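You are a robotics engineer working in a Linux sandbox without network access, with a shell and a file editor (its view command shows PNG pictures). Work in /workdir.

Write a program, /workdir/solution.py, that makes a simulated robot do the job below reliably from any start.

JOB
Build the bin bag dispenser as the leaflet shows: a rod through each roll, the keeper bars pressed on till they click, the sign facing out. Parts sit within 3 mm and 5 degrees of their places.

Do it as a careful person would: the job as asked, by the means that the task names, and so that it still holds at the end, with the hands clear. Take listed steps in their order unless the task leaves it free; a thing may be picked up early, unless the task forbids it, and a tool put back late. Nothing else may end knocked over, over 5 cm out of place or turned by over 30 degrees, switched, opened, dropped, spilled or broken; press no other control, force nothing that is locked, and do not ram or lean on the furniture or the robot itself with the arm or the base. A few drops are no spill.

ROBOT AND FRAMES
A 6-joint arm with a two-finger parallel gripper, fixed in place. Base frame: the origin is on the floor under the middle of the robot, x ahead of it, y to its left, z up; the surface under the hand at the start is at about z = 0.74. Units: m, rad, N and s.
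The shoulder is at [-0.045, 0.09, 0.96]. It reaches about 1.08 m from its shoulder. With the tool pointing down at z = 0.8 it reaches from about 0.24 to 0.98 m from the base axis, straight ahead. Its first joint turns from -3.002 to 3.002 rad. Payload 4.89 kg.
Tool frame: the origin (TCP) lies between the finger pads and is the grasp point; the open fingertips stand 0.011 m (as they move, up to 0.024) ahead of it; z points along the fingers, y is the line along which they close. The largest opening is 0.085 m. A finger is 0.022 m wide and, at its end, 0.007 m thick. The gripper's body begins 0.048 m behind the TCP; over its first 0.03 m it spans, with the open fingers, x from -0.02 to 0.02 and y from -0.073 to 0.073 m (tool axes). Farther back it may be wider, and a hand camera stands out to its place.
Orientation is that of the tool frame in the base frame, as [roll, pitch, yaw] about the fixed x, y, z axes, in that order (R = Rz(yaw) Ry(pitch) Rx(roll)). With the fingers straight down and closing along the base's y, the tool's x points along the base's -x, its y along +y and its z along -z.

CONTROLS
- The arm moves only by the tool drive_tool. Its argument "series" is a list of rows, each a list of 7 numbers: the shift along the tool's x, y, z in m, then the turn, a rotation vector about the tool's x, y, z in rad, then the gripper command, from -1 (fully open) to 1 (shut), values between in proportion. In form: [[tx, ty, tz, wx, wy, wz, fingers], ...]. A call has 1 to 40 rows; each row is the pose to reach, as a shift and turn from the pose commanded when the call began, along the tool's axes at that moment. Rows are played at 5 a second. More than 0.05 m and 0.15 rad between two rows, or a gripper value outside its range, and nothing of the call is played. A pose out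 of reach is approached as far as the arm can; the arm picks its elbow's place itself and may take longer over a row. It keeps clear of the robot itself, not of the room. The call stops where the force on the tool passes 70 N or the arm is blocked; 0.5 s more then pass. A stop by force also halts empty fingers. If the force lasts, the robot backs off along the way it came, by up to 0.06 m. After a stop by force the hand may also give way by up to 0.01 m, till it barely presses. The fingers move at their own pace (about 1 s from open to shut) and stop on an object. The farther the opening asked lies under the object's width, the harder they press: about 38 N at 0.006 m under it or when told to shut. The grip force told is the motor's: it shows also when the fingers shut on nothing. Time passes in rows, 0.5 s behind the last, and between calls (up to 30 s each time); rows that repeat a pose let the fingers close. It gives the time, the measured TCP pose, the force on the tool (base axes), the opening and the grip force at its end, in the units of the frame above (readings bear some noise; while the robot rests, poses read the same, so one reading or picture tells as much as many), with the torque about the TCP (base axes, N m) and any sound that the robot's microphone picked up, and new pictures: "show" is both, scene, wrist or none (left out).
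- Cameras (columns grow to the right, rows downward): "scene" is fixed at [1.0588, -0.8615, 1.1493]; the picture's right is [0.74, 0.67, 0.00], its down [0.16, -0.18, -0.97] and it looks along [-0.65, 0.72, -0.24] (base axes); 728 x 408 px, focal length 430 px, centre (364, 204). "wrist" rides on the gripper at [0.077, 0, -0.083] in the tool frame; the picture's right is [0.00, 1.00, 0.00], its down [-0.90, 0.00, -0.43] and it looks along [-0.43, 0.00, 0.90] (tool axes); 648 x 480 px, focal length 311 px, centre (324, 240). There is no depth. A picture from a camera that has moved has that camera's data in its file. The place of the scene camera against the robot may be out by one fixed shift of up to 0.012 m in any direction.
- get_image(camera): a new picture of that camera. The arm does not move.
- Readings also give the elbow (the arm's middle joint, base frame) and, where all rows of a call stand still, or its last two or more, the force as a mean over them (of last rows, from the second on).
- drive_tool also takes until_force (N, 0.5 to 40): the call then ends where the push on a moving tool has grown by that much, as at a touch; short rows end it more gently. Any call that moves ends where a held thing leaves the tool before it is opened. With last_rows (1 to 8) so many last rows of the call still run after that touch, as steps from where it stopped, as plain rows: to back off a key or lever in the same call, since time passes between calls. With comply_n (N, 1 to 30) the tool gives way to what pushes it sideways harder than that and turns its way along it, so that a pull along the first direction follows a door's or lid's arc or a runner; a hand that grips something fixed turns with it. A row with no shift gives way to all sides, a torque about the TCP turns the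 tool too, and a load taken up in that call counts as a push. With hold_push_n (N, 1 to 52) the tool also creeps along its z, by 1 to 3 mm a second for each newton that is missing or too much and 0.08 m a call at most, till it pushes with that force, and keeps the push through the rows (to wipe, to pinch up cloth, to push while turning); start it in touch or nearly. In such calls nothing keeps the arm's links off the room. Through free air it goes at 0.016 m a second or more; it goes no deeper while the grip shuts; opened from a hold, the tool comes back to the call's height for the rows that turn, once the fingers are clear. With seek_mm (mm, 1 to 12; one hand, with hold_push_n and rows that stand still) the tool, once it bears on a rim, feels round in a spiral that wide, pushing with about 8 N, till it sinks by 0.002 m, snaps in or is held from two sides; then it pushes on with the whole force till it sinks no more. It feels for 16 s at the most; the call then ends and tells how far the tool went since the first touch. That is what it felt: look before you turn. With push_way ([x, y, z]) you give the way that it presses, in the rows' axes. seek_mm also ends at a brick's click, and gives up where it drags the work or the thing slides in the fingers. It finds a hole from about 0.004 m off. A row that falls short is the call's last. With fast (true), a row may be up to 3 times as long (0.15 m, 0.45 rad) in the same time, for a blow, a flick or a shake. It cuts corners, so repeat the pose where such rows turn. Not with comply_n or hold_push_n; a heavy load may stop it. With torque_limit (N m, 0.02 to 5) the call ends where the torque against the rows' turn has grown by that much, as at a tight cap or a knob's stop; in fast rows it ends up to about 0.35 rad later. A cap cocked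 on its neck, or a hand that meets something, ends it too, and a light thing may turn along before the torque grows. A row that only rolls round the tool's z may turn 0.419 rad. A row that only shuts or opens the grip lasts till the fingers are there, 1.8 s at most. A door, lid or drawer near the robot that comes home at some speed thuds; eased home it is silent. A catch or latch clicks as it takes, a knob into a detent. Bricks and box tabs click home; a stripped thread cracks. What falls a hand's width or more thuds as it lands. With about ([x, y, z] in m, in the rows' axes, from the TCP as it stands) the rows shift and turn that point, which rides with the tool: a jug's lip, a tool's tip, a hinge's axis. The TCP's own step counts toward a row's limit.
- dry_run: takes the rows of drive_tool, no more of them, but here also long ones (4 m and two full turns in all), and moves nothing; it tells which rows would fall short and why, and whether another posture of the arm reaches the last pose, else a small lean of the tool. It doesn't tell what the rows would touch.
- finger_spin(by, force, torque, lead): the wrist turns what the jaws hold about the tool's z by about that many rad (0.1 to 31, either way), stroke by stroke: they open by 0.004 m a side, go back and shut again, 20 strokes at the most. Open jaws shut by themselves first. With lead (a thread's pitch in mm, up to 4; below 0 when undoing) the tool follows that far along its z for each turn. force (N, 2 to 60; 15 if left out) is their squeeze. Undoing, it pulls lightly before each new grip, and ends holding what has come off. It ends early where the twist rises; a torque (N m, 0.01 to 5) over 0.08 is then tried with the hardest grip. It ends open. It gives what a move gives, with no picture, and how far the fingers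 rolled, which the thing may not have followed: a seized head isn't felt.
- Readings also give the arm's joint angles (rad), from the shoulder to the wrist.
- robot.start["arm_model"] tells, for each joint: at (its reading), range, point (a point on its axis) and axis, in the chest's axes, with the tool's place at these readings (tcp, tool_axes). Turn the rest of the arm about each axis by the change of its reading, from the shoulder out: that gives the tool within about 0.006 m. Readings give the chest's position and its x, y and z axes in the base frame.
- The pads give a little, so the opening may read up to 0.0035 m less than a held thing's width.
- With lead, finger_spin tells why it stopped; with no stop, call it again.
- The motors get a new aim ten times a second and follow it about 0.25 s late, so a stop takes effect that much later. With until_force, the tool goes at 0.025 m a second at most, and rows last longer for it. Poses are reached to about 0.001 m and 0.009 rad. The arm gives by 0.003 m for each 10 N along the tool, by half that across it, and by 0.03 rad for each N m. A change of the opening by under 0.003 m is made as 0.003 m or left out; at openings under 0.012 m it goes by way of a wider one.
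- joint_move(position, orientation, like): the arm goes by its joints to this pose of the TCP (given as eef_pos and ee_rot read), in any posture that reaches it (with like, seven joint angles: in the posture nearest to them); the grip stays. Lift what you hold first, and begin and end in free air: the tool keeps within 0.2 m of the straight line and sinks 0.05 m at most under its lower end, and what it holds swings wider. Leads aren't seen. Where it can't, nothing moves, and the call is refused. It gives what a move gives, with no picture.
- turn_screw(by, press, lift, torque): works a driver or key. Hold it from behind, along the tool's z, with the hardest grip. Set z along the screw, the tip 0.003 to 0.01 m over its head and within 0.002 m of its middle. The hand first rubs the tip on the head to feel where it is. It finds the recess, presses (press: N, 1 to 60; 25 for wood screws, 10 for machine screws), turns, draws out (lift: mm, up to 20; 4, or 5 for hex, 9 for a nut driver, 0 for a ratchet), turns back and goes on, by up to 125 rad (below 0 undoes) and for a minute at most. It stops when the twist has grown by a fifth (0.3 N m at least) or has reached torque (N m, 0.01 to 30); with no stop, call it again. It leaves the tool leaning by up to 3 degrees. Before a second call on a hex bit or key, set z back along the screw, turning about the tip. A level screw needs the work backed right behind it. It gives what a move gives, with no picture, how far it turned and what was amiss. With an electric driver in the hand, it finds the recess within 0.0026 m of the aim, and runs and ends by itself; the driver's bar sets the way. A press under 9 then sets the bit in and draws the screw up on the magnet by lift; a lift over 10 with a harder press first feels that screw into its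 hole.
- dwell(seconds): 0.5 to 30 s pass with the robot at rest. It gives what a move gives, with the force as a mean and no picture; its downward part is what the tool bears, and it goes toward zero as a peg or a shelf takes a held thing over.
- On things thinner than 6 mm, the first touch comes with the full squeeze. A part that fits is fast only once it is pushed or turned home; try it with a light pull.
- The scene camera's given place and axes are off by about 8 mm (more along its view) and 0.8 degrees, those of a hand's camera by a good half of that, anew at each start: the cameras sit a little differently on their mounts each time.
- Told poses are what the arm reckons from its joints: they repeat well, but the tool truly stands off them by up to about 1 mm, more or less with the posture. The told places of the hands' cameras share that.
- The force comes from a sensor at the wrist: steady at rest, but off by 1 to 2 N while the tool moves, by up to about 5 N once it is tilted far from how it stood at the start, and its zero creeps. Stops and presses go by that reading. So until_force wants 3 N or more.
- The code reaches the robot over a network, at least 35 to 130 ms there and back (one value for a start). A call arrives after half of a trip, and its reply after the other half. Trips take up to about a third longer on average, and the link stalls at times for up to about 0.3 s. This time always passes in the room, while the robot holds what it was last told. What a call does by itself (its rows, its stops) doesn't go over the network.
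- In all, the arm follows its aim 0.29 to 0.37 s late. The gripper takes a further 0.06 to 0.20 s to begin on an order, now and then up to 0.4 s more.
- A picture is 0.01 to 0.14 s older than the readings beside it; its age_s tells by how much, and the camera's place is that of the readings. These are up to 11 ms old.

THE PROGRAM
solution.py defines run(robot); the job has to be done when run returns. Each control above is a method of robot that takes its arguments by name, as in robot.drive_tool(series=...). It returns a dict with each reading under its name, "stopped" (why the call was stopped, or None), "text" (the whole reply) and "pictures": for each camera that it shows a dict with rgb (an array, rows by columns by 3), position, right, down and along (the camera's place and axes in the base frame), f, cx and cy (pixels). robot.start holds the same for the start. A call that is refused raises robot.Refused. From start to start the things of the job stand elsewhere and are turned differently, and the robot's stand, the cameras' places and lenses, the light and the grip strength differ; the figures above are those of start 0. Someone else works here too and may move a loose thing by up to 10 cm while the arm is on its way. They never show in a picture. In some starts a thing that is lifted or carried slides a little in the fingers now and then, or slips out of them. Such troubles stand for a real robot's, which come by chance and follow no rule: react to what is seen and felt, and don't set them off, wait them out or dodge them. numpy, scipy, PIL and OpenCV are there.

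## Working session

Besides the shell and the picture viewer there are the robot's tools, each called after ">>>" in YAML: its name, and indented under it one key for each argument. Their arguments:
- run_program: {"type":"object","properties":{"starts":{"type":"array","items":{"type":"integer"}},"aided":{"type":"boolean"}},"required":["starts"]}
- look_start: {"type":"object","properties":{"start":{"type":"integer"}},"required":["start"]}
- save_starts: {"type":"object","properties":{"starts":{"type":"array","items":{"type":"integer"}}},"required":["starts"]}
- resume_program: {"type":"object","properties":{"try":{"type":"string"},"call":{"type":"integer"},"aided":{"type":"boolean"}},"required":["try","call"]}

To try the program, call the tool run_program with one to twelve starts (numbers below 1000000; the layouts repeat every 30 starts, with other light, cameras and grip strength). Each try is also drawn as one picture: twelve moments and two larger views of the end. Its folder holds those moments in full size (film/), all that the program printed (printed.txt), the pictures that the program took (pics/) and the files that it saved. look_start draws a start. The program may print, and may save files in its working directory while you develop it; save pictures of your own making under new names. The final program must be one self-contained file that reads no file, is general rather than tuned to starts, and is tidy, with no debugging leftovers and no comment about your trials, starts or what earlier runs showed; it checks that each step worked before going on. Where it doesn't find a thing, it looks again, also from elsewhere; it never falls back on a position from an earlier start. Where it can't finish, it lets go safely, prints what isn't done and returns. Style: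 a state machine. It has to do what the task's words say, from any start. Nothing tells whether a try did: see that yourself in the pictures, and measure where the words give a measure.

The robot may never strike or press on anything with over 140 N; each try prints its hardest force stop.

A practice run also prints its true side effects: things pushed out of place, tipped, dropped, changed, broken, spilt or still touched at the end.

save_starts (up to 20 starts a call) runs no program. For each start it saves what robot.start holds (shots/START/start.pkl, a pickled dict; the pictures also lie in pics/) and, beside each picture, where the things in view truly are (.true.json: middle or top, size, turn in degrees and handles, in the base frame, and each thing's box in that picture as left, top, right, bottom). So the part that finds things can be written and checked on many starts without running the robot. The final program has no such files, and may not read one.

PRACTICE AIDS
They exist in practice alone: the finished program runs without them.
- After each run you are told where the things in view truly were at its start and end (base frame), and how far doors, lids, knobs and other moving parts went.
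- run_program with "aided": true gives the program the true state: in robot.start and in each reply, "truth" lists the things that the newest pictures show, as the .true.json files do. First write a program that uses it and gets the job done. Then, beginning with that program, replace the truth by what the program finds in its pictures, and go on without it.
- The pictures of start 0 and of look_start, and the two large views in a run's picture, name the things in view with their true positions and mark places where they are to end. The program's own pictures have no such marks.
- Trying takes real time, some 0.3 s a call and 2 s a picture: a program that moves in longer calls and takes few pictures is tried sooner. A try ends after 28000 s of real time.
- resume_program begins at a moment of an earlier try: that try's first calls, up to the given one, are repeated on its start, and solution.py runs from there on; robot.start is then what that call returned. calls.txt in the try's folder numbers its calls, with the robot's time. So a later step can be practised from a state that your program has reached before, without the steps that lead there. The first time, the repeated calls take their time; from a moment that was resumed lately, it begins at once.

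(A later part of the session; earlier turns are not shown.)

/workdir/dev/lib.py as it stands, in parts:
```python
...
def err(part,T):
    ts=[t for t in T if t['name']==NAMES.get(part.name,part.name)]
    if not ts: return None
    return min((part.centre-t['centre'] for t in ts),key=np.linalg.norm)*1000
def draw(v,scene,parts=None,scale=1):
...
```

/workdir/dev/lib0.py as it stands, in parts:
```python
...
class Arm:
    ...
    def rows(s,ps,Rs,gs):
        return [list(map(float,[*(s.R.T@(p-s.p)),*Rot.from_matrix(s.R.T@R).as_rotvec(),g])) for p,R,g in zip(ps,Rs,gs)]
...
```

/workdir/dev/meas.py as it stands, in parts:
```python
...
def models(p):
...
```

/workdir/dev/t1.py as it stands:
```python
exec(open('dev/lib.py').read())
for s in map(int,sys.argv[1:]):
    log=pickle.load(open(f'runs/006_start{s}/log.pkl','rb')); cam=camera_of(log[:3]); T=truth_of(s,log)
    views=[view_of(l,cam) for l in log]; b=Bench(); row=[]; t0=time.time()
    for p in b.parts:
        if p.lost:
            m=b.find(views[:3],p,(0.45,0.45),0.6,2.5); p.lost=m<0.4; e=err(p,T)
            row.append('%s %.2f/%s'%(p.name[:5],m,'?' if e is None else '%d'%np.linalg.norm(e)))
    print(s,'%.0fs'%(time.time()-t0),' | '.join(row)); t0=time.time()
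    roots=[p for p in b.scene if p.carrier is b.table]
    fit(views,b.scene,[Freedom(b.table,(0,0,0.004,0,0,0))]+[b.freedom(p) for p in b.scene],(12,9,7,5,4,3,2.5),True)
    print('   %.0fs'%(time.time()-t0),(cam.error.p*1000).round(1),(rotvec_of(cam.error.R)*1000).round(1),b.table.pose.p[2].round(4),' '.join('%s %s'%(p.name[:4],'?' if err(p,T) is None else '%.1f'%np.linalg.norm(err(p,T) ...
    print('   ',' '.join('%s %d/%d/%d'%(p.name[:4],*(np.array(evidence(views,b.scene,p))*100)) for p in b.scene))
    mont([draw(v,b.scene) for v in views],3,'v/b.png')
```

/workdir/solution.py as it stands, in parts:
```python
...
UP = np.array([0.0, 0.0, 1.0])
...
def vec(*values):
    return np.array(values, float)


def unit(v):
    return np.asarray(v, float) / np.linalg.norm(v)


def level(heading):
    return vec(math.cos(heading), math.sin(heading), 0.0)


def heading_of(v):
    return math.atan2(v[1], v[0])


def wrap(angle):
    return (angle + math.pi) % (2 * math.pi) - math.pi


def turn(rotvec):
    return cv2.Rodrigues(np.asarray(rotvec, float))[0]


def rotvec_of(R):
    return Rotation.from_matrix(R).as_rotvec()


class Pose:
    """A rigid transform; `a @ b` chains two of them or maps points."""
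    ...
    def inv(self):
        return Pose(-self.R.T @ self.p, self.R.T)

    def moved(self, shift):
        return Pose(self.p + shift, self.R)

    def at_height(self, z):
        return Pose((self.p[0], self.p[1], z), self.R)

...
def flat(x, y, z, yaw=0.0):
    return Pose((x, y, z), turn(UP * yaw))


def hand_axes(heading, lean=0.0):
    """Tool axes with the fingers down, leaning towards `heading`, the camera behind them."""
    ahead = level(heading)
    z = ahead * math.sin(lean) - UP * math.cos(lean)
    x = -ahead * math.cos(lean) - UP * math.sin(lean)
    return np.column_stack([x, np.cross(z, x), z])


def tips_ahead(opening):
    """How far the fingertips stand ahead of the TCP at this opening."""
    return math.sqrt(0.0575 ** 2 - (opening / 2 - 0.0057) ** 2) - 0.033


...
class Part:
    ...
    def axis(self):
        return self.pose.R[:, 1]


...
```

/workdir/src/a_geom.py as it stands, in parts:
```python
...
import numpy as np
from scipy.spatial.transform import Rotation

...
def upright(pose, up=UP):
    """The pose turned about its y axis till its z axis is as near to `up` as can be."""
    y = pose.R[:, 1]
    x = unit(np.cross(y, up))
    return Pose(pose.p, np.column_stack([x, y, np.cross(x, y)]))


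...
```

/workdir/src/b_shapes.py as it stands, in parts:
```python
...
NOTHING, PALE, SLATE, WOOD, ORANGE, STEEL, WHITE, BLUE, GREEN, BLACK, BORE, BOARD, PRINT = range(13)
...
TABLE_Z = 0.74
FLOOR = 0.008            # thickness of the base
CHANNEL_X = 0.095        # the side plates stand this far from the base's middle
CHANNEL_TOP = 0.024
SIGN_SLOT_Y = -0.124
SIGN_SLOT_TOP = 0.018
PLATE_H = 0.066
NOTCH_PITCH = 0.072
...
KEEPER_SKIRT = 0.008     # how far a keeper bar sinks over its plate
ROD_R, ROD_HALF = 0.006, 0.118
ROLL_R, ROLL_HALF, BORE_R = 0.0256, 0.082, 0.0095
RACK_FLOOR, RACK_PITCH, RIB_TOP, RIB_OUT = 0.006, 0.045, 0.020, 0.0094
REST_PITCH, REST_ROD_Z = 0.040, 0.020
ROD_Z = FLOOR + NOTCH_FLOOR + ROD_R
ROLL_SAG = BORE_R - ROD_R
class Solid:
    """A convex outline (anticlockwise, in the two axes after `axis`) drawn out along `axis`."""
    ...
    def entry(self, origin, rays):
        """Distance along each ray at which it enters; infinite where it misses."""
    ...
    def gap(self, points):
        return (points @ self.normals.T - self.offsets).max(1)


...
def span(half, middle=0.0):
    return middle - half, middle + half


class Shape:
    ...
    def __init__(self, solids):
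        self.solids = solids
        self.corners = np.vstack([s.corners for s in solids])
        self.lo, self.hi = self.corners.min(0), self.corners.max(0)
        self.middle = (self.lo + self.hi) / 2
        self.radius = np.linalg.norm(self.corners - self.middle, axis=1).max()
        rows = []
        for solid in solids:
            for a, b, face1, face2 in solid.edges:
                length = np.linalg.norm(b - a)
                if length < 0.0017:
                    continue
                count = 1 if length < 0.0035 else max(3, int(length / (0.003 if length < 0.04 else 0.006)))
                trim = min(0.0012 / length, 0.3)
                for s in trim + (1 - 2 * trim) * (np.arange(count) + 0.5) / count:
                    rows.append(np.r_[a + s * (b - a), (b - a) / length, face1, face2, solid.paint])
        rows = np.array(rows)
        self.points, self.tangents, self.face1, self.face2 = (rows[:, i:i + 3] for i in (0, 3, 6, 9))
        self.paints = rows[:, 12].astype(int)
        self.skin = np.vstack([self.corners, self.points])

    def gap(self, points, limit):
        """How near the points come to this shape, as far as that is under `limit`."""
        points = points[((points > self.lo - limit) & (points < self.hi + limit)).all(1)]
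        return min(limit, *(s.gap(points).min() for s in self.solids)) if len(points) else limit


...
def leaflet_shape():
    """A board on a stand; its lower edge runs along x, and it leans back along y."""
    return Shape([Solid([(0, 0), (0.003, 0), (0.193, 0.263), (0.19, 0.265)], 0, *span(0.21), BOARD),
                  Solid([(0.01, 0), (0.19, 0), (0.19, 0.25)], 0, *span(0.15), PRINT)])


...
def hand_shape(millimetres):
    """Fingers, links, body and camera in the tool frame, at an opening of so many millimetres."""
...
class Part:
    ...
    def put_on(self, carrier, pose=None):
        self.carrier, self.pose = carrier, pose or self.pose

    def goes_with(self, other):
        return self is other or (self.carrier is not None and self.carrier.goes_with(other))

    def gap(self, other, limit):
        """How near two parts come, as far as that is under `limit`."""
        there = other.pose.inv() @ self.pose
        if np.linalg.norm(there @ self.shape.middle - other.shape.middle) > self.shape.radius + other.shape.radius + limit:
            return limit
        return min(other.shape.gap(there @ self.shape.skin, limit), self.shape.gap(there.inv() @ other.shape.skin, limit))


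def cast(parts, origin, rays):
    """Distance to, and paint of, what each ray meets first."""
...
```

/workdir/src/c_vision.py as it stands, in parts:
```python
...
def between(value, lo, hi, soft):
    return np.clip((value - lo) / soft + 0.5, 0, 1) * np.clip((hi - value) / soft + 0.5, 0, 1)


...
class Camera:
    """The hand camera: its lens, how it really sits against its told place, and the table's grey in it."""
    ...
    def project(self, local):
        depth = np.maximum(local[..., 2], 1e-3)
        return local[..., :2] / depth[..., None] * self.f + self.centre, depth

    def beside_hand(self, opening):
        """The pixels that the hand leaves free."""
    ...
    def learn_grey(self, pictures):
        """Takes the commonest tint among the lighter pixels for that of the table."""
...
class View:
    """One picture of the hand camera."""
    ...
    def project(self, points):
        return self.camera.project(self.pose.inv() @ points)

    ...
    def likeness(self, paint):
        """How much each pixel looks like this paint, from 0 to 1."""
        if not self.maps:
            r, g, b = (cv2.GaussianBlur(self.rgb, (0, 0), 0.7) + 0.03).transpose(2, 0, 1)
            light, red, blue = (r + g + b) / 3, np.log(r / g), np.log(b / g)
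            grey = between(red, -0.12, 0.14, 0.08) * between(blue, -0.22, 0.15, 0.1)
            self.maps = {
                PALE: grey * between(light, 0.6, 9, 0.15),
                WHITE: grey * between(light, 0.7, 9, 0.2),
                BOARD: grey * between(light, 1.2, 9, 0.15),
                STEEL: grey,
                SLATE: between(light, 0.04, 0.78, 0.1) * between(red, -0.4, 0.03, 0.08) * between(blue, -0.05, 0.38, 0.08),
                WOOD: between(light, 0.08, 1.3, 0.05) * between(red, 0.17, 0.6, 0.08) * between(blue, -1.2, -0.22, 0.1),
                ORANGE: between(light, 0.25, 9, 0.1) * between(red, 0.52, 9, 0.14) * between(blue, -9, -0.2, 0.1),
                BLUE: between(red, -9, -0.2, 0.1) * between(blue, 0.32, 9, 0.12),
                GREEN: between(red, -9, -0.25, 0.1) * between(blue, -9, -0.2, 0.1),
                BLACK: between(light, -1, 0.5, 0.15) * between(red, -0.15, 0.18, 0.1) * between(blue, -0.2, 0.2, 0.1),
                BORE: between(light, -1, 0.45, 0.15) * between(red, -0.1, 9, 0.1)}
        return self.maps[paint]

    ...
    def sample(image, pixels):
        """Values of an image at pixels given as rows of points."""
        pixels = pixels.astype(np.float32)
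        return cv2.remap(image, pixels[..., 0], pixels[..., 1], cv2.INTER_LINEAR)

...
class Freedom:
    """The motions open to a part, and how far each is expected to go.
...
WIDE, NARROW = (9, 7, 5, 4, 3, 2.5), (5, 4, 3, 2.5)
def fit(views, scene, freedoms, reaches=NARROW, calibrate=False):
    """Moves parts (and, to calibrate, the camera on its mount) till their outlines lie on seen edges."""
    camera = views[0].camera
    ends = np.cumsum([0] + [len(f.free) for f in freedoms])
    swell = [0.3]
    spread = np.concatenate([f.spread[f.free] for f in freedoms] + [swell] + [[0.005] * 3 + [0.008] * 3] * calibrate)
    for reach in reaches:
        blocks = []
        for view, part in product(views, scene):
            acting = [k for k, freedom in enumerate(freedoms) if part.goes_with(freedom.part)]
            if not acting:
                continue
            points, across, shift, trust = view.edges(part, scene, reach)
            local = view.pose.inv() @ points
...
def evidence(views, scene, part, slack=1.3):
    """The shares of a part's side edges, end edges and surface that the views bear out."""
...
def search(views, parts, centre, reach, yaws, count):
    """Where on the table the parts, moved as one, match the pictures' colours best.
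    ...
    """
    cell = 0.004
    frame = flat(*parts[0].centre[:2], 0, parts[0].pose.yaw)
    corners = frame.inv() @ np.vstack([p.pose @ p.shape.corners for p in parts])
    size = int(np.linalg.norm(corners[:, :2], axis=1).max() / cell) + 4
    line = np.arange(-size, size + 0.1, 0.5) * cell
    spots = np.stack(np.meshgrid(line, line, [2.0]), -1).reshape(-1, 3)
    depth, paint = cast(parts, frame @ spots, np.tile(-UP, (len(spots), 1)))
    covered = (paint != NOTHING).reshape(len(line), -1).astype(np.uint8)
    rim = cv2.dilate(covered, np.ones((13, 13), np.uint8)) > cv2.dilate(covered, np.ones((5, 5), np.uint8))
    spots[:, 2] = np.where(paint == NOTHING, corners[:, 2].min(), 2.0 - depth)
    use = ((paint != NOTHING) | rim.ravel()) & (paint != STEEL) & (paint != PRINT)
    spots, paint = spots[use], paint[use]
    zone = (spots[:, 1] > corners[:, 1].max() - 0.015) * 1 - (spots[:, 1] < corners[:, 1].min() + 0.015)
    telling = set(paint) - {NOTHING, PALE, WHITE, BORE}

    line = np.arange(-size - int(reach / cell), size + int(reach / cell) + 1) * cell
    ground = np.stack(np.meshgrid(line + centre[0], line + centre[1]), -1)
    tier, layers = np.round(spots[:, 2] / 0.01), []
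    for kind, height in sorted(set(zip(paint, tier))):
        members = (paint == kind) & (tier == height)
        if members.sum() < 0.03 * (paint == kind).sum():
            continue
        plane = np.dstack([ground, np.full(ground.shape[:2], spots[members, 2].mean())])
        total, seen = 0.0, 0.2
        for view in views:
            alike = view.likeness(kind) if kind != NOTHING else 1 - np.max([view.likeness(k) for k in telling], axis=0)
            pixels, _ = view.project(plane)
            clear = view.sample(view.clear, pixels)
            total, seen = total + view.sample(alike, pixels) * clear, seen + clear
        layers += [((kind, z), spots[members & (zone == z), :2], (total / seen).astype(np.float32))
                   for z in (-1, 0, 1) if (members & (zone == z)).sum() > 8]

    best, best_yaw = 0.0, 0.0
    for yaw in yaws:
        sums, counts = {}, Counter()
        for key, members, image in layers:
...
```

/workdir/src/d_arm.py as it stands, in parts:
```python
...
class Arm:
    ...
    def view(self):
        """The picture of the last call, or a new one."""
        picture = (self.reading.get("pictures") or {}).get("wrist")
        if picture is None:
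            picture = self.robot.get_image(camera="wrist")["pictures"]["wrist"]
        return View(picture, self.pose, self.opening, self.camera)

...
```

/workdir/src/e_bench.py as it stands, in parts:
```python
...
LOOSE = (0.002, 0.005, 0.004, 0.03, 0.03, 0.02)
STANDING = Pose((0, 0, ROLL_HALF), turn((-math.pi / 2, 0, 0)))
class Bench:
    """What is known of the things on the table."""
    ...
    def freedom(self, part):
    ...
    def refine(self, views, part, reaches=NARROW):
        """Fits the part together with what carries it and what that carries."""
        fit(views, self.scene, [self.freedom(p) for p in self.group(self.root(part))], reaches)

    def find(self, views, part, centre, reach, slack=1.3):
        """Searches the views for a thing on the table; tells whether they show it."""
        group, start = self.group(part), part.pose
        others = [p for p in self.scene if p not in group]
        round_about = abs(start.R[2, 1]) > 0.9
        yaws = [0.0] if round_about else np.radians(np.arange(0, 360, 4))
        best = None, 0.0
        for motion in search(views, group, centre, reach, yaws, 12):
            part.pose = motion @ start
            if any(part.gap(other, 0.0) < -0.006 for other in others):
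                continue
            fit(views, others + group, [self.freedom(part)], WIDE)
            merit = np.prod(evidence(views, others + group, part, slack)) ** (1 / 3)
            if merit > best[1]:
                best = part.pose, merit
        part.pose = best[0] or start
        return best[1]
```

View /workdir/v/b.png

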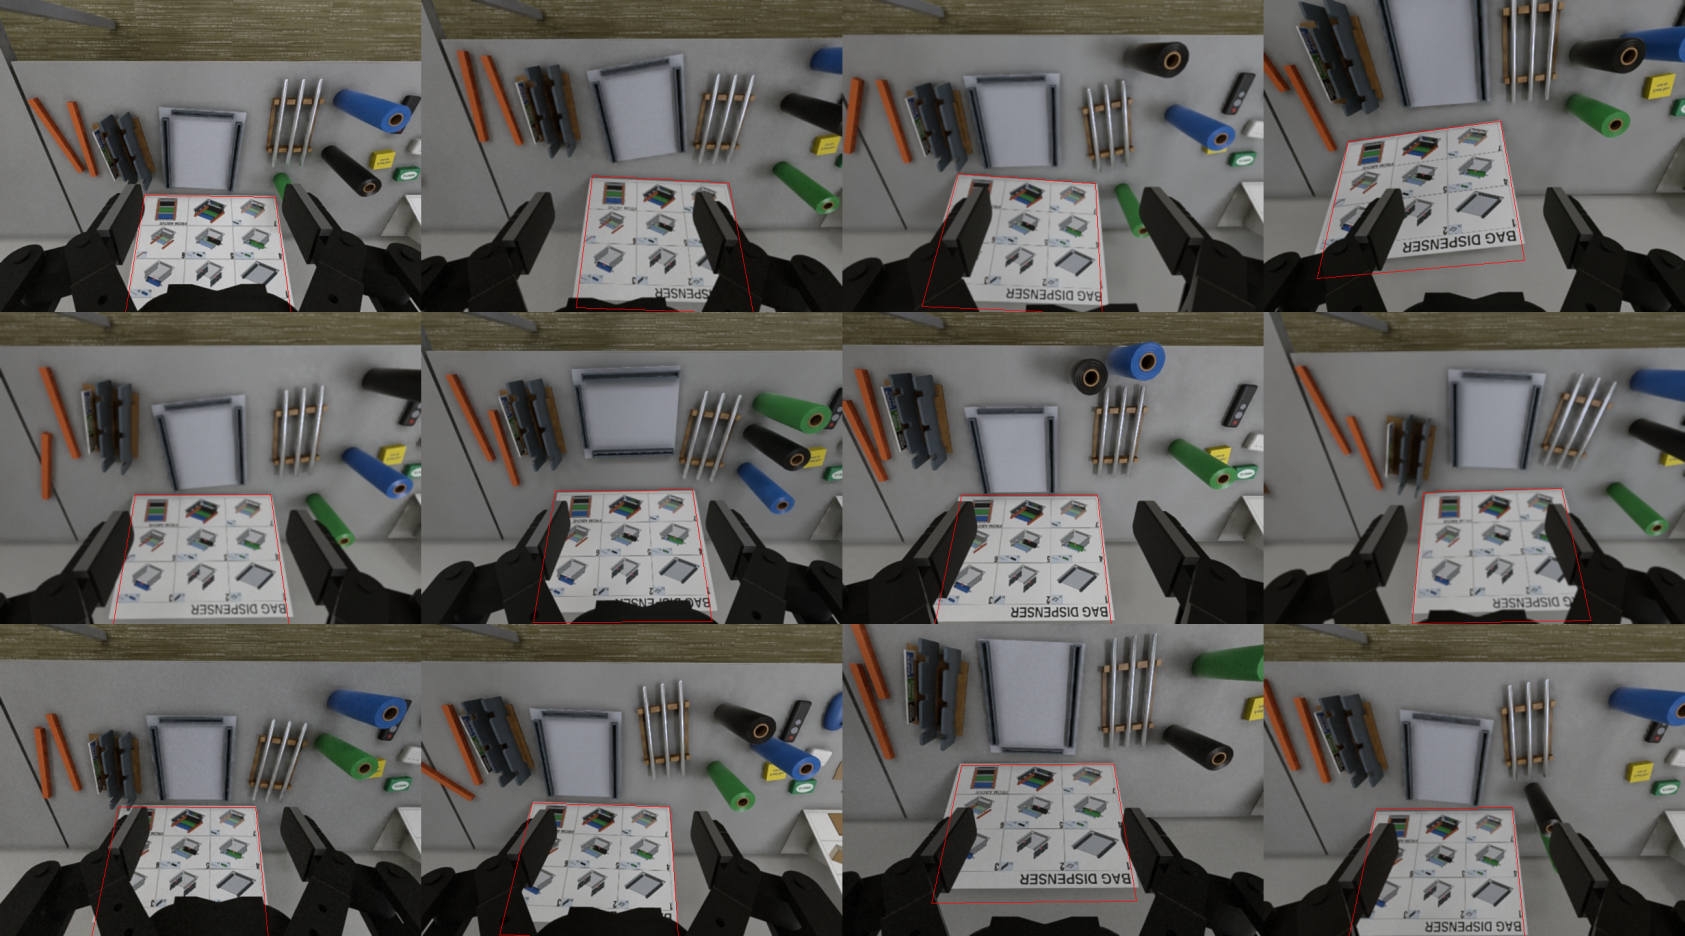

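```bash
cd /workdir; python - <<'E'
p='src/b_shapes.py'; s=open(p).read()
s=s.replace('''[Solid([(0, 0), (0.003, 0), (0.193, 0.263), (0.19, 0.265)], 0, *span(0.21), BOARD),
                  Solid([(0.01, 0), (0.19, 0), (0.19, 0.25)], 0, *span(0.15), PRINT)])''','''[Solid([(0, 0.002), (0.003, 0), (0.155, 0.263), (0.152, 0.265)], 0, *span(0.21), BOARD),
                  Solid([(0.01, 0), (0.15, 0), (0.15, 0.245)], 0, *span(0.15), PRINT)])''')
s=s.replace("self.skin = np.vstack([self.corners, self.points])","self.probes = np.vstack([self.corners, self.points, [s.corners.mean(0) for s in solids]])").replace("shape.skin","shape.probes")
open(p,'w').write(s)
p='src/c_vision.py'; s=open(p).read()
s=s.replace("BOARD: grey * between(light, 1.2, 9, 0.15)","BOARD: grey * between(light, 1.12, 9, 0.2)")
old=s[s.index("    covered = (paint != NOTHING)"):s.index("    spots, paint = spots[use]")]
new='''    away, nearest = distance_transform_edt((paint == NOTHING).reshape(len(line), -1), return_indices=True)
    spots[:, 2] = 2.0 - depth.reshape(away.shape)[tuple(nearest)].ravel()
    rim = ((away > 2) & (away < 7)).ravel()
    use = ((paint != NOTHING) | rim) & (paint != STEEL) & (paint != PRINT)
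'''
s=s.replace(old,new)
s=s.replace('''        if members.sum() < 0.03 * (paint == kind).sum():
            continue
''','''        if members.sum() < 9:
            continue
''')
s=s.replace('''            alike = view.likeness(kind) if kind != NOTHING else 1 - np.max([view.likeness(k) for k in telling], axis=0)
            pixels, _ = view.project(plane)
''','''            alike = view.likeness(kind) if kind != NOTHING else unlike[view]
            pixels, _ = view.project(plane)
''')
s=s.replace('''    telling = set(paint) - {NOTHING, PALE, WHITE, BORE}
''','''    telling = set(paint) - {NOTHING, PALE, WHITE, BORE}
    unlike = {view: 1 - np.max([view.likeness(k) for k in telling], axis=0) for view in views}
''')
s=s.replace("tier, layers = np.round(spots[:, 2] / 0.01), []","tier, layers = np.round(spots[:, 2] / max(0.01, np.ptp(spots[:, 2]) / 8)), []")
open(p,'w').write(s)
p='src/a_geom.py'; s=open(p).read()
s=s.replace("from scipy.spatial","from scipy.ndimage import distance_transform_edt\nfrom scipy.spatial")
open(p,'w').write(s)
p='src/e_bench.py'; s=open(p).read()
old=s[s.index("        for motion in search("):s.index("        part.pose = best[0] or start")]
new='''        for rank, motion in enumerate(search(views, group, centre, reach, yaws, 16)):
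            if rank >= 2 and best[1] > 0.72:
                break
            part.pose = motion @ start
            if any(part.gap(other, 0.0) < -0.006 for other in others):
                continue
            fit(views, others + group, [self.freedom(part)], WIDE)
            if any(part.gap(other, 0.0) < -0.006 for other in others):
                continue
            merit = np.mean([np.prod(evidence(views, others + group, p, slack)) ** (1 / 3) for p in group])
            if merit > best[1]:
                best = part.pose, merit
'''
s=s.replace(old,new)
open(p,'w').write(s)
E
sed -i "s/    return min((part.centre-t\['centre'\] for t in ts)/    c=part.pose@(0,0.0965,0.1325) if part.name=='leaflet' else part.centre\n    return min((c-t['centre'] for t in ts)/" dev/lib.py
(python dev/t1.py 1 2 5 8 9 13 > /tmp/a.txt &  python dev/t1.py 15 17 19 23 28 27 > /tmp/b.txt; wait); cat /tmp/a.txt /tmp/b.txt | grep -v "^    base"
```

```text
1 19s base 0.80/4 | plate 0.89/4 | rod r 0.85/3 | leafl 0.00/970 | blue  0.83/5 | green 0.95/6 | black 0.87/7 | keepe 0.94/5 | keepe 0.94/4
   4s [-2.   5.3 -5.7] [-2.1  4.1  1.7] 0.7418 base 0.8 plat 1.0 rod  0.8 blue 0.5 gree 1.2 blac 0.6 keep 0.5 keep 0.8 side 0.7 side 1.0 sign 0.3 rod 1.3 rod 1.1 rod 0.9
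2 20s base 0.72/7 | plate 0.85/7 | rod r 0.79/8 | leafl 0.00/905 | blue  0.88/9 | green 0.86/9 | black 0.94/8 | keepe 0.94/6 | keepe 0.93/6
   4s [ 4.4  0.5 -4.6] [5.3 4.1 1.5] 0.7392 base 0.9 plat 1.0 rod  1.3 blue 0.3 gree 1.5 blac 0.9 keep 1.4 keep 1.0 side 1.4 side 1.1 sign 1.5 rod 2.5 rod 2.1 rod 1.4
5 16s base 0.86/5 | plate 0.80/5 | rod r 0.87/5 | leafl 0.00/913 | blue  0.92/6 | green 0.97/3 | black 0.89/5 | keepe 0.93/2 | keepe 0.76/4
   5s [-8.4  3.4  4.5] [2.7 8.1 4.5] 0.7391 base 1.4 plat 1.2 rod  1.6 blue 1.6 gree 0.8 blac 1.1 keep 1.5 keep 1.0 side 1.4 side 1.3 sign 1.5 rod 1.7 rod 1.7 rod 1.1
8 29s base 0.61/63 | plate 0.79/1 | rod r 0.44/26 | leafl 0.85/4 | blue  0.74/3 | green 0.79/3 | black 0.75/2 | keepe 0.95/0 | keepe 0.91/0
   5s [ 0.4  3.1 -4.6] [-1.5 -0.7  9.6] 0.7407 base 68.6 plat 0.5 rod  11.8 leaf 0.7 blue 0.9 gree 0.5 blac 0.7 keep 0.6 keep 1.3 side 0.5 side 0.7 sign 0.3 rod 29.6 rod 32.0 rod 21.7
9 22s base 0.87/4 | plate 0.67/4 | rod r 0.75/2 | leafl 0.00/923 | blue  0.92/2 | green 0.97/3 | black 0.87/1 | keepe 0.84/8 | keepe 0.78/3
   4s [ 0.3 -1.7  7. ] [-5.2  3.5  5.8] 0.7403 base 0.5 plat 0.6 rod  0.6 blue 1.2 gree 1.3 blac 1.0 keep 1.0 keep 1.0 side 1.1 side 0.8 sign 0.5 rod 1.2 rod 1.8 rod 1.8
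13 19s base 0.84/9 | plate 0.76/6 | rod r 0.86/5 | leafl 0.00/905 | blue  0.81/4 | green 0.82/1 | black 0.74/4 | keepe 0.92/7 | keepe 0.91/7
   5s [-3.3  2.2 -6.8] [ 4.2 -4.6  6.5] 0.7401 base 0.2 plat 0.5 rod  0.8 blue 0.3 gree 0.8 blac 0.9 keep 1.0 keep 0.7 side 0.2 side 0.5 sign 0.6 rod 0.7 rod 0.7 rod 0.7
15 35s base 0.86/7 | plate 0.67/6 | rod r 0.59/12 | leafl 0.37/646 | blue  0.66/7 | green 0.87/2 | black 0.77/6 | keepe 0.80/10 | keepe 0.73/6
   5s [-1.7  4.3 10.7] [5.1 5.4 0.9] 0.7395 base 0.7 plat 0.7 rod  12.5 blue 0.8 gree 0.7 blac 0.7 keep 0.7 keep 1.0 side 0.4 side 0.7 sign 1.4 rod 1.5 rod 1.7 rod 1.2
17 19s base 0.90/6 | plate 0.74/6 | rod r 0.81/3 | leafl 0.00/901 | blue  0.88/0 | green 0.89/4 | black 0.83/2 | keepe 0.92/7 | keepe 0.92/7
   4s [ 0.3 -0.6 -5.5] [ 0.2 -5.3  6.9] 0.7399 base 1.2 plat 0.8 rod  1.3 blue 1.0 gree 1.5 blac 1.2 keep 0.3 keep 0.2 side 0.5 side 0.6 sign 1.0 rod 0.9 rod 0.5 rod 0.4
19 35s base 0.73/6 | plate 0.57/7 | rod r 0.64/9 | leafl 0.00/928 | blue  0.59/3 | green 0.63/9 | black 0.86/20 | keepe 0.62/13 | keepe 0.60/7
   4s [ -2.8   3.4 -13.6] [-4.6 -2.  -2.4] 0.7386 base 0.8 plat 1.2 rod  11.7 blue 0.4 gree 1.0 blac 0.4 keep 0.7 keep 1.2 side 0.3 side 1.3 sign 1.4 rod 1.5 rod 1.9 rod 1.5
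23 29s base 0.73/3 | plate 0.66/3 | rod r 0.67/2 | leafl 0.00/921 | blue  0.76/5 | green 0.81/5 | black 0.77/4 | keepe 0.73/14 | keepe 0.65/5
   4s [ 6.1  2.1 -8.3] [-5.7 -6.4 -9.2] 0.7406 base 0.3 plat 0.4 rod  0.4 blue 1.6 gree 1.1 blac 1.2 keep 1.0 keep 0.1 side 0.3 side 0.4 sign 0.6 rod 1.7 rod 1.8 rod 0.4
28 20s base 0.91/1 | plate 0.77/2 | rod r 0.77/3 | leafl 0.00/933 | blue  0.89/1 | green 0.86/11 | black 0.24/402 | keepe 0.95/5 | keepe 0.94/6
   4s [ 0.  -1.1  5.6] [ 6.6 -0.3  2.7] 0.7405 base 0.9 plat 0.6 rod  0.8 blue 1.6 gree 1.2 keep 1.3 keep 0.4 side 0.6 side 0.7 sign 1.6 rod 1.6 rod 1.2 rod 0.9
27 14s base 0.90/7 | plate 0.87/6 | rod r 0.83/7 | leafl 0.86/7 | blue  0.39/378 | green 0.88/6 | black 0.93/7 | keepe 0.94/7 | keepe 0.94/7
   2s [2.2 6.2 1.2] [-0.5  1.6 -1.8] 0.7402 base 0.4 plat 0.7 rod  0.2 leaf 1.8 gree 0.0 blac 0.7 keep 0.5 keep 0.4 side 0.4 side 0.7 sign 0.1 rod 2.0 rod 1.0 rod 1.3
```

```bash
cd /workdir; cat > src/d_arm.py <<'E'


# ---------------------------------------------------------------- the arm

class Setback(Exception):
    """A step did not work as it should."""


class Kinematics:
    """The arm in its elbow-up posture: what it reaches, and where its links are then."""

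    UPPER, FORE, SIDE, WRIST, TOOL = 0.425, 0.392, 0.134, 0.1, 0.242
    LINK_RADIUS = 0.06
    MAST = (-0.17, -0.16)
    ROLL_LIMIT = 2.99

    def __init__(self, start):
        self.origin = vec(*start["chest position"]) + (0.06, 0.0, 0.0)

    def solve(self, pose):
        """Returns the last joint's angle, the reach to spare and the joints from the elbow on."""
        z = pose.R[:, 2]
        wrist = pose.p - self.TOOL * z - self.origin
        swing = heading_of(wrist) - math.asin(min(1.0, self.SIDE / max(math.hypot(*wrist[:2]), 1e-6)))
        out, side = level(swing), level(swing + math.pi / 2)
        link = unit(np.cross(z, side))
        roll = math.atan2(np.cross(-link, pose.R[:, 0]) @ z, -link @ pose.R[:, 0])
        fore_end = wrist - self.WRIST * link - self.SIDE * side
        reach = np.linalg.norm(fore_end)
        lift = math.atan2(fore_end[2], fore_end @ out) + math.acos(
            min(1.0, (reach ** 2 + self.UPPER ** 2 - self.FORE ** 2) / (2 * reach * self.UPPER)))
        elbow = self.UPPER * (out * math.cos(lift) + UP * math.sin(lift))
        spare = min(self.UPPER + self.FORE - 0.006 - reach, reach - 0.135, fore_end @ out - 0.08,
                    0.92 - abs(z @ side), math.dist(elbow[:2], self.MAST) - 0.135, (self.ROLL_LIMIT - abs(roll)) / 8)
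        joints = [elbow, fore_end, wrist - self.WRIST * link, wrist, wrist + 0.06 * z]
        return roll, spare, np.array(joints) + self.origin

    def spare(self, pose):
        return self.solve(pose)[1]

    def links(self, pose):
        joints = self.solve(pose)[2]
        return np.linspace(joints[:-1], joints[1:], 9).reshape(-1, 3)

    def with_roll(self, p, z, roll):
        """The pose at `p` that points along `z` with the last joint at `roll`."""
        x = unit(np.cross(level(heading_of(p) + math.pi / 2), z) + 1e-9)
        pose = Pose(p, np.column_stack([x, np.cross(z, x), z]))
        return pose @ Pose(R=turn(UP * (roll - self.solve(pose)[0])))

    def drawn_in(self, pose):
        """The pose shifted level, towards the middle of the arm's range, till the arm reaches it with ease."""
        wrist = pose.p - self.TOOL * pose.R[:, 2] - self.origin
        way = level(heading_of(wrist)) * np.sign(0.5 - math.hypot(*wrist[:2]))
        roll = np.clip(self.solve(pose)[0], 0.06 - self.ROLL_LIMIT, self.ROLL_LIMIT - 0.06)
        for distance in np.arange(0, 0.3, 0.01):
            drawn = self.with_roll(pose.p + way * distance, pose.R[:, 2], roll) if distance else pose
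            if self.spare(drawn) > 0.006:
                return drawn
        return pose

    def sweep(self, a, b):
        """A way from a to b that swings round the arm's foot and turns the last joint within its range."""
        def polar(pose):
            wrist = pose.p - self.TOOL * pose.R[:, 2] - self.origin
            azimuth = heading_of(wrist)
            return np.r_[azimuth, math.hypot(*wrist[:2]), pose.p[2], self.solve(pose)[0],
                         turn(-UP * azimuth) @ pose.R[:, 2]]

        first, last = polar(a), polar(b)

        def way(s):
            azimuth, radius, height, roll, *z = first + s * (last - first)
            z = turn(UP * azimuth) @ unit(z)
            return self.with_roll(np.r_[(self.origin + level(azimuth) * radius + self.TOOL * z)[:2], height], z, roll)

        return way


def straight(a, b):
    swing = rotvec_of(a.R.T @ b.R)
    return lambda s: Pose(a.p + s * (b.p - a.p), a.R @ turn(s * swing))


def distances(a, b):
    return np.linalg.norm(b.p - a.p), np.linalg.norm(rotvec_of(a.R.T @ b.R))


def steps(way, length=0.04):
    """Poses along a way, after its start, near enough to each other to be rows."""
    count = 1
    while True:
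        poses = [way(k / count) for k in range(count + 1)]
        excess = (np.array([distances(a, b) for a, b in zip(poses, poses[1:])]) / (length, 0.14)).max()
        if excess <= 1 or count > 200:
            return poses[1:]
        count = math.ceil(count * min(excess, 8))


class Arm:
    """Drives the tool through poses given in the base frame."""

    FULL_OPENING = 0.085

    def __init__(self, robot):
        self.robot, self.reading = robot, robot.start
        self.asked = self.opening
        self.sounds = []

    @property
    def pose(self):
        return Pose(self.reading["eef_pos"], Rotation.from_euler("xyz", self.reading["ee_rot"]).as_matrix())

    @property
    def opening(self):
        return self.reading["opening"]

    def picture(self):
        return (self.reading.get("pictures") or {}).get("wrist") or \
            self.robot.get_image(camera="wrist")["pictures"]["wrist"]

    def play(self, rows, **options):
        fingers = float(np.clip(1 - 2 * self.asked / self.FULL_OPENING, -1, 1))
        self.reading = self.robot.drive_tool(series=[[*map(float, row), fingers] for row in rows], **options)
        self.sounds.append(str(self.reading.get("heard") or ""))
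        return not self.reading["stopped"] and not any(key.startswith("out of reach") for key in self.reading)

    def grip(self, opening):
        self.asked = opening
        self.play([np.zeros(6)])

    def follow(self, poses, rest=2, **options):
        """Plays the poses as rows; tells whether all of them were played."""
        poses, origin = poses + poses[-1:] * rest, self.pose
        for first in range(0, len(poses), 40):
            batch = poses[first:first + 40]
            if not self.play([np.r_[q.p, rotvec_of(q.R)] for q in (origin.inv() @ p for p in batch)], **options):
                return False
            origin = batch[-1]
        return True

    def move(self, goal, length=0.03, **options):
        if not self.follow(steps(straight(self.pose, goal), length), **options):
            raise Setback("the arm was held up on its way")

    def settle(self, goal):
        """Goes to the pose and trims away what is left of the error."""
        for _ in range(3):
            self.move(goal, 0.015)
            shift, swing = distances(self.pose, goal)
            if shift < 0.0004 and swing < 0.003:
                return

    def feel(self, goal, force):
        """Goes slowly towards the pose; tells whether it got there without meeting that force."""
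        return self.follow(steps(straight(self.pose, goal), 0.004), rest=0, until_force=force)
E
python - <<'E'
p='/workdir/src/c_vision.py'; s=open(p).read()
s=s.replace("            total, seen = 0.0, 0.2","XX").replace("        total, seen = 0.0, 0.2\n","        total, seen = 0.08, 0.2\n")
s=s.replace("[[0.005] * 3 + [0.008] * 3] * calibrate","[[0.005, 0.005, 0.008] + [0.008] * 3] * calibrate")
open(p,'w').write(s)

p='/workdir/src/e_bench.py'; s=open(p).read()
s=s.replace('''    def find(self, views, part, centre, reach, slack=1.3):
        """Searches the views for a thing on the table; tells whether they show it."""
        group, start = self.group(part), part.pose
        others = [p for p in self.scene if p not in group]
''','''    def confirm(self, views, part):
        """Tells whether the views show the part about where it is thought to be, and if so takes its place from them."""
        group = self.group(self.root(part))
        before = [p.local for p in group]
        for reaches in (NARROW, WIDE):
            self.refine(views, part, reaches)
            if self.borne_out(views, part):
                return True
            for p, local in zip(group, before):
                p.local = local
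        return False

    def borne_out(self, views, part):
        seen = evidence(views, self.scene, part)
        return seen.sides > 0.45 and seen.ends > 0.3 and seen.colour > 0.5

    def gone(self, view):
        """The things on the table that the view shows not to be where they were."""
        scene = self.scene
        colours = {p: view.colours(p, scene) for p in scene if p.carrier is self.table and p is not self.leaflet}
        return [part for part, values in colours.items() if len(values) > 60 and np.mean(values) < 0.35]

    def calibrate(self, views, reaches):
        freedoms = [self.freedom(part) for part in self.scene]
        fit(views, self.scene, [Freedom(self.table, (0, 0, 0.0005, 0, 0, 0))] + freedoms, reaches, calibrate=True)

    def find(self, views, part, centre, reach, slack=1.3):
        """Searches the views for a thing on the table; tells whether they show it."""
        group, start = self.group(part), part.pose
        others = [p for p in self.scene if p not in group]
''')
s=s.replace('''        part.pose = best[0] or start
        return best[1]
''','''        part.lost = best[1] < 0.55
        part.pose = start if part.lost else best[0]
        return not part.lost
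''')
open(p,'w').write(s)
E
cat > src/f_pilot.py <<'E'


# ---------------------------------------------------------------- getting about

def straddle(frame, along, depth, width, way, lean=0.0, tilt=0.0):
    """A tool pose across a long part, the fingertips `depth` past a point of the frame's y axis.

    The hand faces along `way` times that axis, leans along it and tilts about it.
    """
    R = frame.R @ turn((0, tilt, 0)) @ hand_axes(way * math.pi / 2, lean)
    return Pose(frame @ (0, along, 0) + R[:, 2] * (depth - tips_ahead(width)), R)


def raised(pose, height):
    """The pose drawn back upwards, in the plane between the fingers."""
    closing = pose.R[:, 1]
    return pose.moved(height * unit(UP - closing * closing[2]))


def cheapest(options, trouble):
    """Of (cost, choice) pairs, the least sum of cost and trouble, with its choice."""
    best = math.inf, None
    for cost, choice in sorted(options, key=lambda option: option[0]):
        if cost >= best[0]:
            break
        best = min(best, (cost + trouble(choice), choice), key=lambda option: option[0])
    return best


class Pilot:
    """Chooses and drives ways for the hand that keep it, and what it holds, clear of the known things."""

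    CRUISE = 0.185       # on long ways nothing hangs lower than this over the table

    def __init__(self, robot, bench):
        self.arm, self.bench, self.kinematics = Arm(robot), bench, Kinematics(robot.start)
        self.camera = Camera(self.arm.picture(), self.arm.pose)
        self.track()

    def track(self, pose=None):
        """Puts the model of the hand where the hand is, or at a pose that is being weighed."""
        self.bench.hand.pose = pose or self.arm.pose

    def look(self):
        self.track()
        return View(self.arm.picture(), self.arm.opening, self.camera)

    def room(self, pose, opening, limit, ignore=(), floor=0.0):
        """The clearance of the arm, the hand and its load at this pose, as far as it is under `limit`."""
        hand, radius = self.bench.hand, self.kinematics.LINK_RADIUS
        hand.shape = hand_shape(round(opening * 1000))
        self.track(pose)
        scene = [p for p in self.bench.scene if p not in ignore]
        moving, links = [hand] + [p for p in scene if p.goes_with(hand)], self.kinematics.links(pose)
        lowest = min(links[:, 2].min() - radius, *((p.pose @ p.shape.corners)[:, 2].min() for p in moving))
        room = min(limit, lowest - self.bench.table.pose.p[2] - floor)
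        for thing in scene:
            if room > -0.002 and thing not in moving:
                room = min(thing.shape.gap(thing.pose.inv() @ links, room + radius) - radius,
                           *(p.gap(thing, room) for p in moving))
        self.track()
        return room

    def trouble(self, poses, opening, ignore=()):
        """How awkward these poses are: 0 where they are roomy and easy to reach, infinite where they cannot be."""
        spare = min(self.kinematics.spare(pose) for pose in poses)
        room = 0.008
        for pose in poses:
            if spare < 0 or (room := self.room(pose, opening, room, ignore)) < -0.001:
                return math.inf
        return 2 * max(0.0, 1 - spare / 0.025) + 5 * (1 - room / 0.008) ** 2

    def route(self, goal, opening):
        here, kin = self.arm.pose, self.kinematics
        near = distances(here, goal)[0] < 0.2
        tight = [min(0.01, self.room(pose, opening, 0.02) - 0.002) for pose in (here, goal)]
        for rise in [None] * int(near) + [0.2, 0.24, 0.29, 0.35, 0.42]:
            if rise is None:
                legs = [(kin.sweep(here, goal), min(tight), 0.0)]
            else:
                over = [kin.drawn_in(p.at_height(max(p.p[2], TABLE_Z + rise))) for p in (here, goal)]
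                legs = [(straight(here, over[0]), tight[0], 0.0), (kin.sweep(*over), 0.012, self.CRUISE - 0.012),
                        (straight(over[1], goal), tight[1], 0.0)]
            spare = min(0.0, kin.spare(here), kin.spare(goal)) - 0.004
            if all(kin.spare(pose) > spare and self.room(pose, opening, need, floor=floor) >= need - 1e-9
                   for way, need, floor in legs for pose in steps(way, 0.02)):
                return [pose for way, _, _ in legs if sum(distances(way(0), way(1))) > 1e-4 for pose in steps(way)]
        return None

    def travel(self, goal, opening=None):
        """Goes to a pose in free air, changing the opening of an empty hand on the way."""
        if opening is not None:
            self.arm.asked = opening
        route = self.route(goal, max(self.arm.opening, self.arm.asked))
        if route is None:
            raise Setback("there is no clear way for the hand")
        if not self.arm.follow(route or [goal]):
            raise Setback("the arm was held up on its way")
        self.track()

    def aimed_at(self, point, distance, heading, lean):
        """The tool pose that shows the point in the part of the picture that the fingers leave free."""
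        R = hand_axes(heading, lean)
        eye = point - distance * R @ self.camera.mount.R @ unit((0, -0.3, 1))
        return Pose(eye - R @ self.camera.mount.p, R)

    def viewpoints(self, part, distance, heading):
        """Poses from which the part can be seen, the best first; `heading` is the way to face if possible."""
        opening = self.arm.opening if self.load else Arm.FULL_OPENING
        clear, ranked = self.camera.beside_hand(opening), []
        points = part.pose @ part.shape.probes[::max(1, len(part.shape.probes) // 60)]
        for swing, lean in product(np.radians(np.arange(-180, 180, 30)), (-0.15, 0.05, 0.25, 0.45)):
            pose = self.aimed_at(part.centre, distance, heading + swing, lean)
            if self.kinematics.spare(pose) < 0.01 or self.room(pose, opening, 0.025) < 0.025:
                continue
            eye = pose @ self.camera.mount @ self.camera.error
            lengths = np.linalg.norm(points - eye.p, axis=1)
            self.track(pose)
            hidden = cast([p for p in self.bench.scene if not p.goes_with(part)], eye.p,
                          (points - eye.p) / lengths[:, None])[0] < lengths - 0.02
            self.track()
            seen = View.sample(clear, self.camera.project(eye.inv() @ points)[0][None])[0] * ~hidden
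            ranked.append((4 * seen.mean() - 0.4 * abs(swing) - abs(lean + 0.1), heading + swing, pose))
        chosen = []
        for _, facing, pose in sorted(ranked, key=lambda entry: -entry[0]):
            if all(abs(wrap(facing - other)) > 1.0 for other, _ in chosen):
                chosen.append((facing, pose))
        return [pose for _, pose in chosen]

    def look_from(self, pose):
        self.travel(pose, None if self.load else Arm.FULL_OPENING)
        return self.look()

    @property
    def load(self):
        return next((part for part in self.bench.parts if part.carrier is self.bench.hand), None)

    @property
    def heading(self):
        return heading_of(-self.arm.pose.R[:, 0])
E
cat > src/g_job.py <<'E'


# ---------------------------------------------------------------- handling parts

Grip = namedtuple("Grip", "pose opening")

BOTH_WAYS = (1, -1)
HOVER = 0.06


def turned_round(pose, way):
    return pose @ flat(0, 0, 0, 0 if way > 0 else math.pi)


def tilted(pose, tilt):
    return pose @ Pose(R=turn((0, tilt, 0)))


class Worker:
    """Finds, takes, carries and lets go of parts."""

    def __init__(self, robot):
        self.bench = Bench()
        self.pilot = Pilot(robot, self.bench)
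        self.arm = self.pilot.arm

    def scan(self, azimuths):
        """Pictures of the table from two rings of places round the robot."""
        shots = []
        for ring, (radius, rise, lean) in enumerate(((0.54, 0.45, -0.15), (0.74, 0.42, 0.3))):
            for azimuth in np.radians(azimuths[::-1] if ring else azimuths):
                pose = Pose(level(azimuth) * radius + UP * (TABLE_Z + rise), hand_axes(azimuth, lean))
                self.pilot.travel(self.pilot.kinematics.drawn_in(pose), None if self.pilot.load else Arm.FULL_OPENING)
                shots.append((self.arm.picture(), self.arm.opening))
        return shots

    def views(self, shots):
        return [View(picture, opening, self.pilot.camera) for picture, opening in shots]

    def seek(self, thing):
        """Looks for a thing on the table round its last place, then everywhere."""
        bench, views = self.bench, []
        for pose in self.pilot.viewpoints(thing, 0.48, heading_of(thing.centre))[:3]:
            views.append(self.pilot.look_from(pose))
            if bench.find(views, thing, thing.centre, 0.2):
                return
        if not bench.find(self.views(self.scan(FAN)), thing, FAN_MIDDLE, FAN_REACH):
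            raise Setback(f"the {thing.name} is nowhere to be seen")

    def notice_moves(self, view):
        """Follows up things that the view shows to have been moved; tells whether there were any."""
        gone = self.bench.gone(view)
        for thing in gone:
            thing.lost = True
        for thing in gone:
            self.seek(thing)
        return bool(gone)

    def locate(self, part, heading=None, distance=0.34):
        """Looks at a part from above and takes its place from the picture, which it returns."""
        bench, root = self.bench, self.bench.root(part)
        for attempt in range(4):
            if root.lost:
                self.seek(root)
            poses = self.pilot.viewpoints(part, distance, heading_of(part.centre) if heading is None else heading)
            if not poses:
                break
            view = self.pilot.look_from(poses[attempt // 2 % len(poses)])
            if self.notice_moves(view):
                continue
            if bench.confirm([view], root):
                if part is root or bench.confirm([view], part):
                    return view
            elif bench.find([view], root, root.centre, 0.12) and bench.confirm([view], part):
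                return view
        raise Setback(f"the {part.name} is not where it was")

    def choose_grip(self, part, grips, onward):
        """The grip that is easiest both to take and, by `onward(part in hand)`, to go on with."""
        def trouble(grip):
            poses = [grip.pose, raised(grip.pose, 0.015), raised(grip.pose, 0.03)]
            own = self.pilot.trouble(poses, grip.opening, self.bench.group(part))
            return own + onward(grip.pose.inv() @ part.pose) if own < math.inf else own

        _, grip = cheapest(grips, trouble)
        if grip is None:
            raise Setback(f"there is no room to take the {part.name}")
        return grip

    def above(self, pose, height):
        return self.pilot.kinematics.drawn_in(raised(pose, height))

    def take(self, part, grip, lift=HOVER):
        """Comes down on a part that has been located, shuts the fingers on it and lifts it."""
        bench, arm = self.bench, self.arm
        on_part = part.pose.inv() @ grip.pose
        self.pilot.travel(self.above(grip.pose, HOVER), grip.opening)
        before = part.centre
        if not bench.confirm([self.pilot.look()], part) or np.linalg.norm(part.centre - before) > 0.008:
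            raise Setback(f"the {part.name} is not under the hand")
        goal = grip.pose.moved((part.pose @ on_part).p - grip.pose.p) if part in bench.rolls + bench.rods \
            else part.pose @ on_part
        arm.settle(raised(goal, 0.03))
        if not arm.feel(goal, 7):
            raise Setback(f"the fingers met something on the way down to the {part.name}")
        arm.grip(0.0)
        if not self.holds(part):
            raise Setback(f"the fingers did not shut on the {part.name}")
        self.pilot.track()
        part.put_on(bench.hand)
        part.local = part.local.moved((0, -(part.local @ self.grip_point(part))[1], 0))
        if lift:
            arm.move(raised(goal, 0.03), 0.012, rest=0)
            arm.move(self.above(goal, lift))
            self.measure_load(self.pilot.look())

    @staticmethod
    def grip_point(part):
        """The point of a held part's middle line that lies nearest to the fingers."""
        middle = part.shape.middle
        return vec(middle[0], part.local.inv().p[1], middle[2])

    def holds(self, part):
        return -0.0036 < self.arm.opening - part.width < 0.003

    def measure_load(self, view):
        """Takes from the view how the held part sits in the fingers."""
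        bench, part = self.bench, self.pilot.load
        if not self.holds(part):
            raise Setback(f"the {part.name} has slipped out")
        start = part.local
        for x, pitch in product((0, -0.008, 0.008), (0, -0.1, 0.1)):
            part.local = Pose((x, 0, 0), turn((0, pitch, 0))) @ start
            if bench.confirm([view], part):
                return
        part.local = start
        raise Setback(f"the {part.name} sits askew in the fingers")

    def choose_place(self, in_hand, places, opening, ignore):
        """Of (cost, pose) pairs for a held part, the one that is easiest for the hand, with its trouble."""
        def trouble(place):
            tool = place @ in_hand.inv()
            return self.pilot.trouble([tool, raised(tool, 0.015), raised(tool, 0.035)], opening, ignore)

        return cheapest(places, trouble)

    def bring(self, holder, places, opening, heights):
        """Brings the held part over its place on the holder, looking at both from each of the heights.

        `places` gives the (cost, pose) pairs to choose from. Returns the tool pose that puts the part there.
        """
        bench, part = self.bench, self.pilot.load
        root = bench.root(holder)
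        for _ in range(3):
            _, place = self.choose_place(part.local, places(), opening, bench.group(part))
            if place is None:
                raise Setback(f"there is no room to put the {part.name} down")
            on_holder = holder.pose.inv() @ place
            for height in heights:
                self.pilot.travel(self.above(holder.pose @ on_holder @ part.local.inv(), height))
                view, before = self.pilot.look(), holder.centre
                self.measure_load(view)
                if not bench.confirm_as_one([view], root) or np.linalg.norm(holder.centre - before) > 0.01:
                    self.locate(root)
                    break
            else:
                return holder.pose @ on_holder @ part.local.inv()
        raise Setback(f"the {holder.name} cannot be made out under the {part.name}")

    def let_go(self, carrier, opening, pose=None):
        """Opens the fingers and draws them clear; the part is then on the carrier."""
        self.pilot.track()
        self.pilot.load.put_on(carrier, pose)
        self.arm.grip(opening)
        self.withdraw()

    def withdraw(self):
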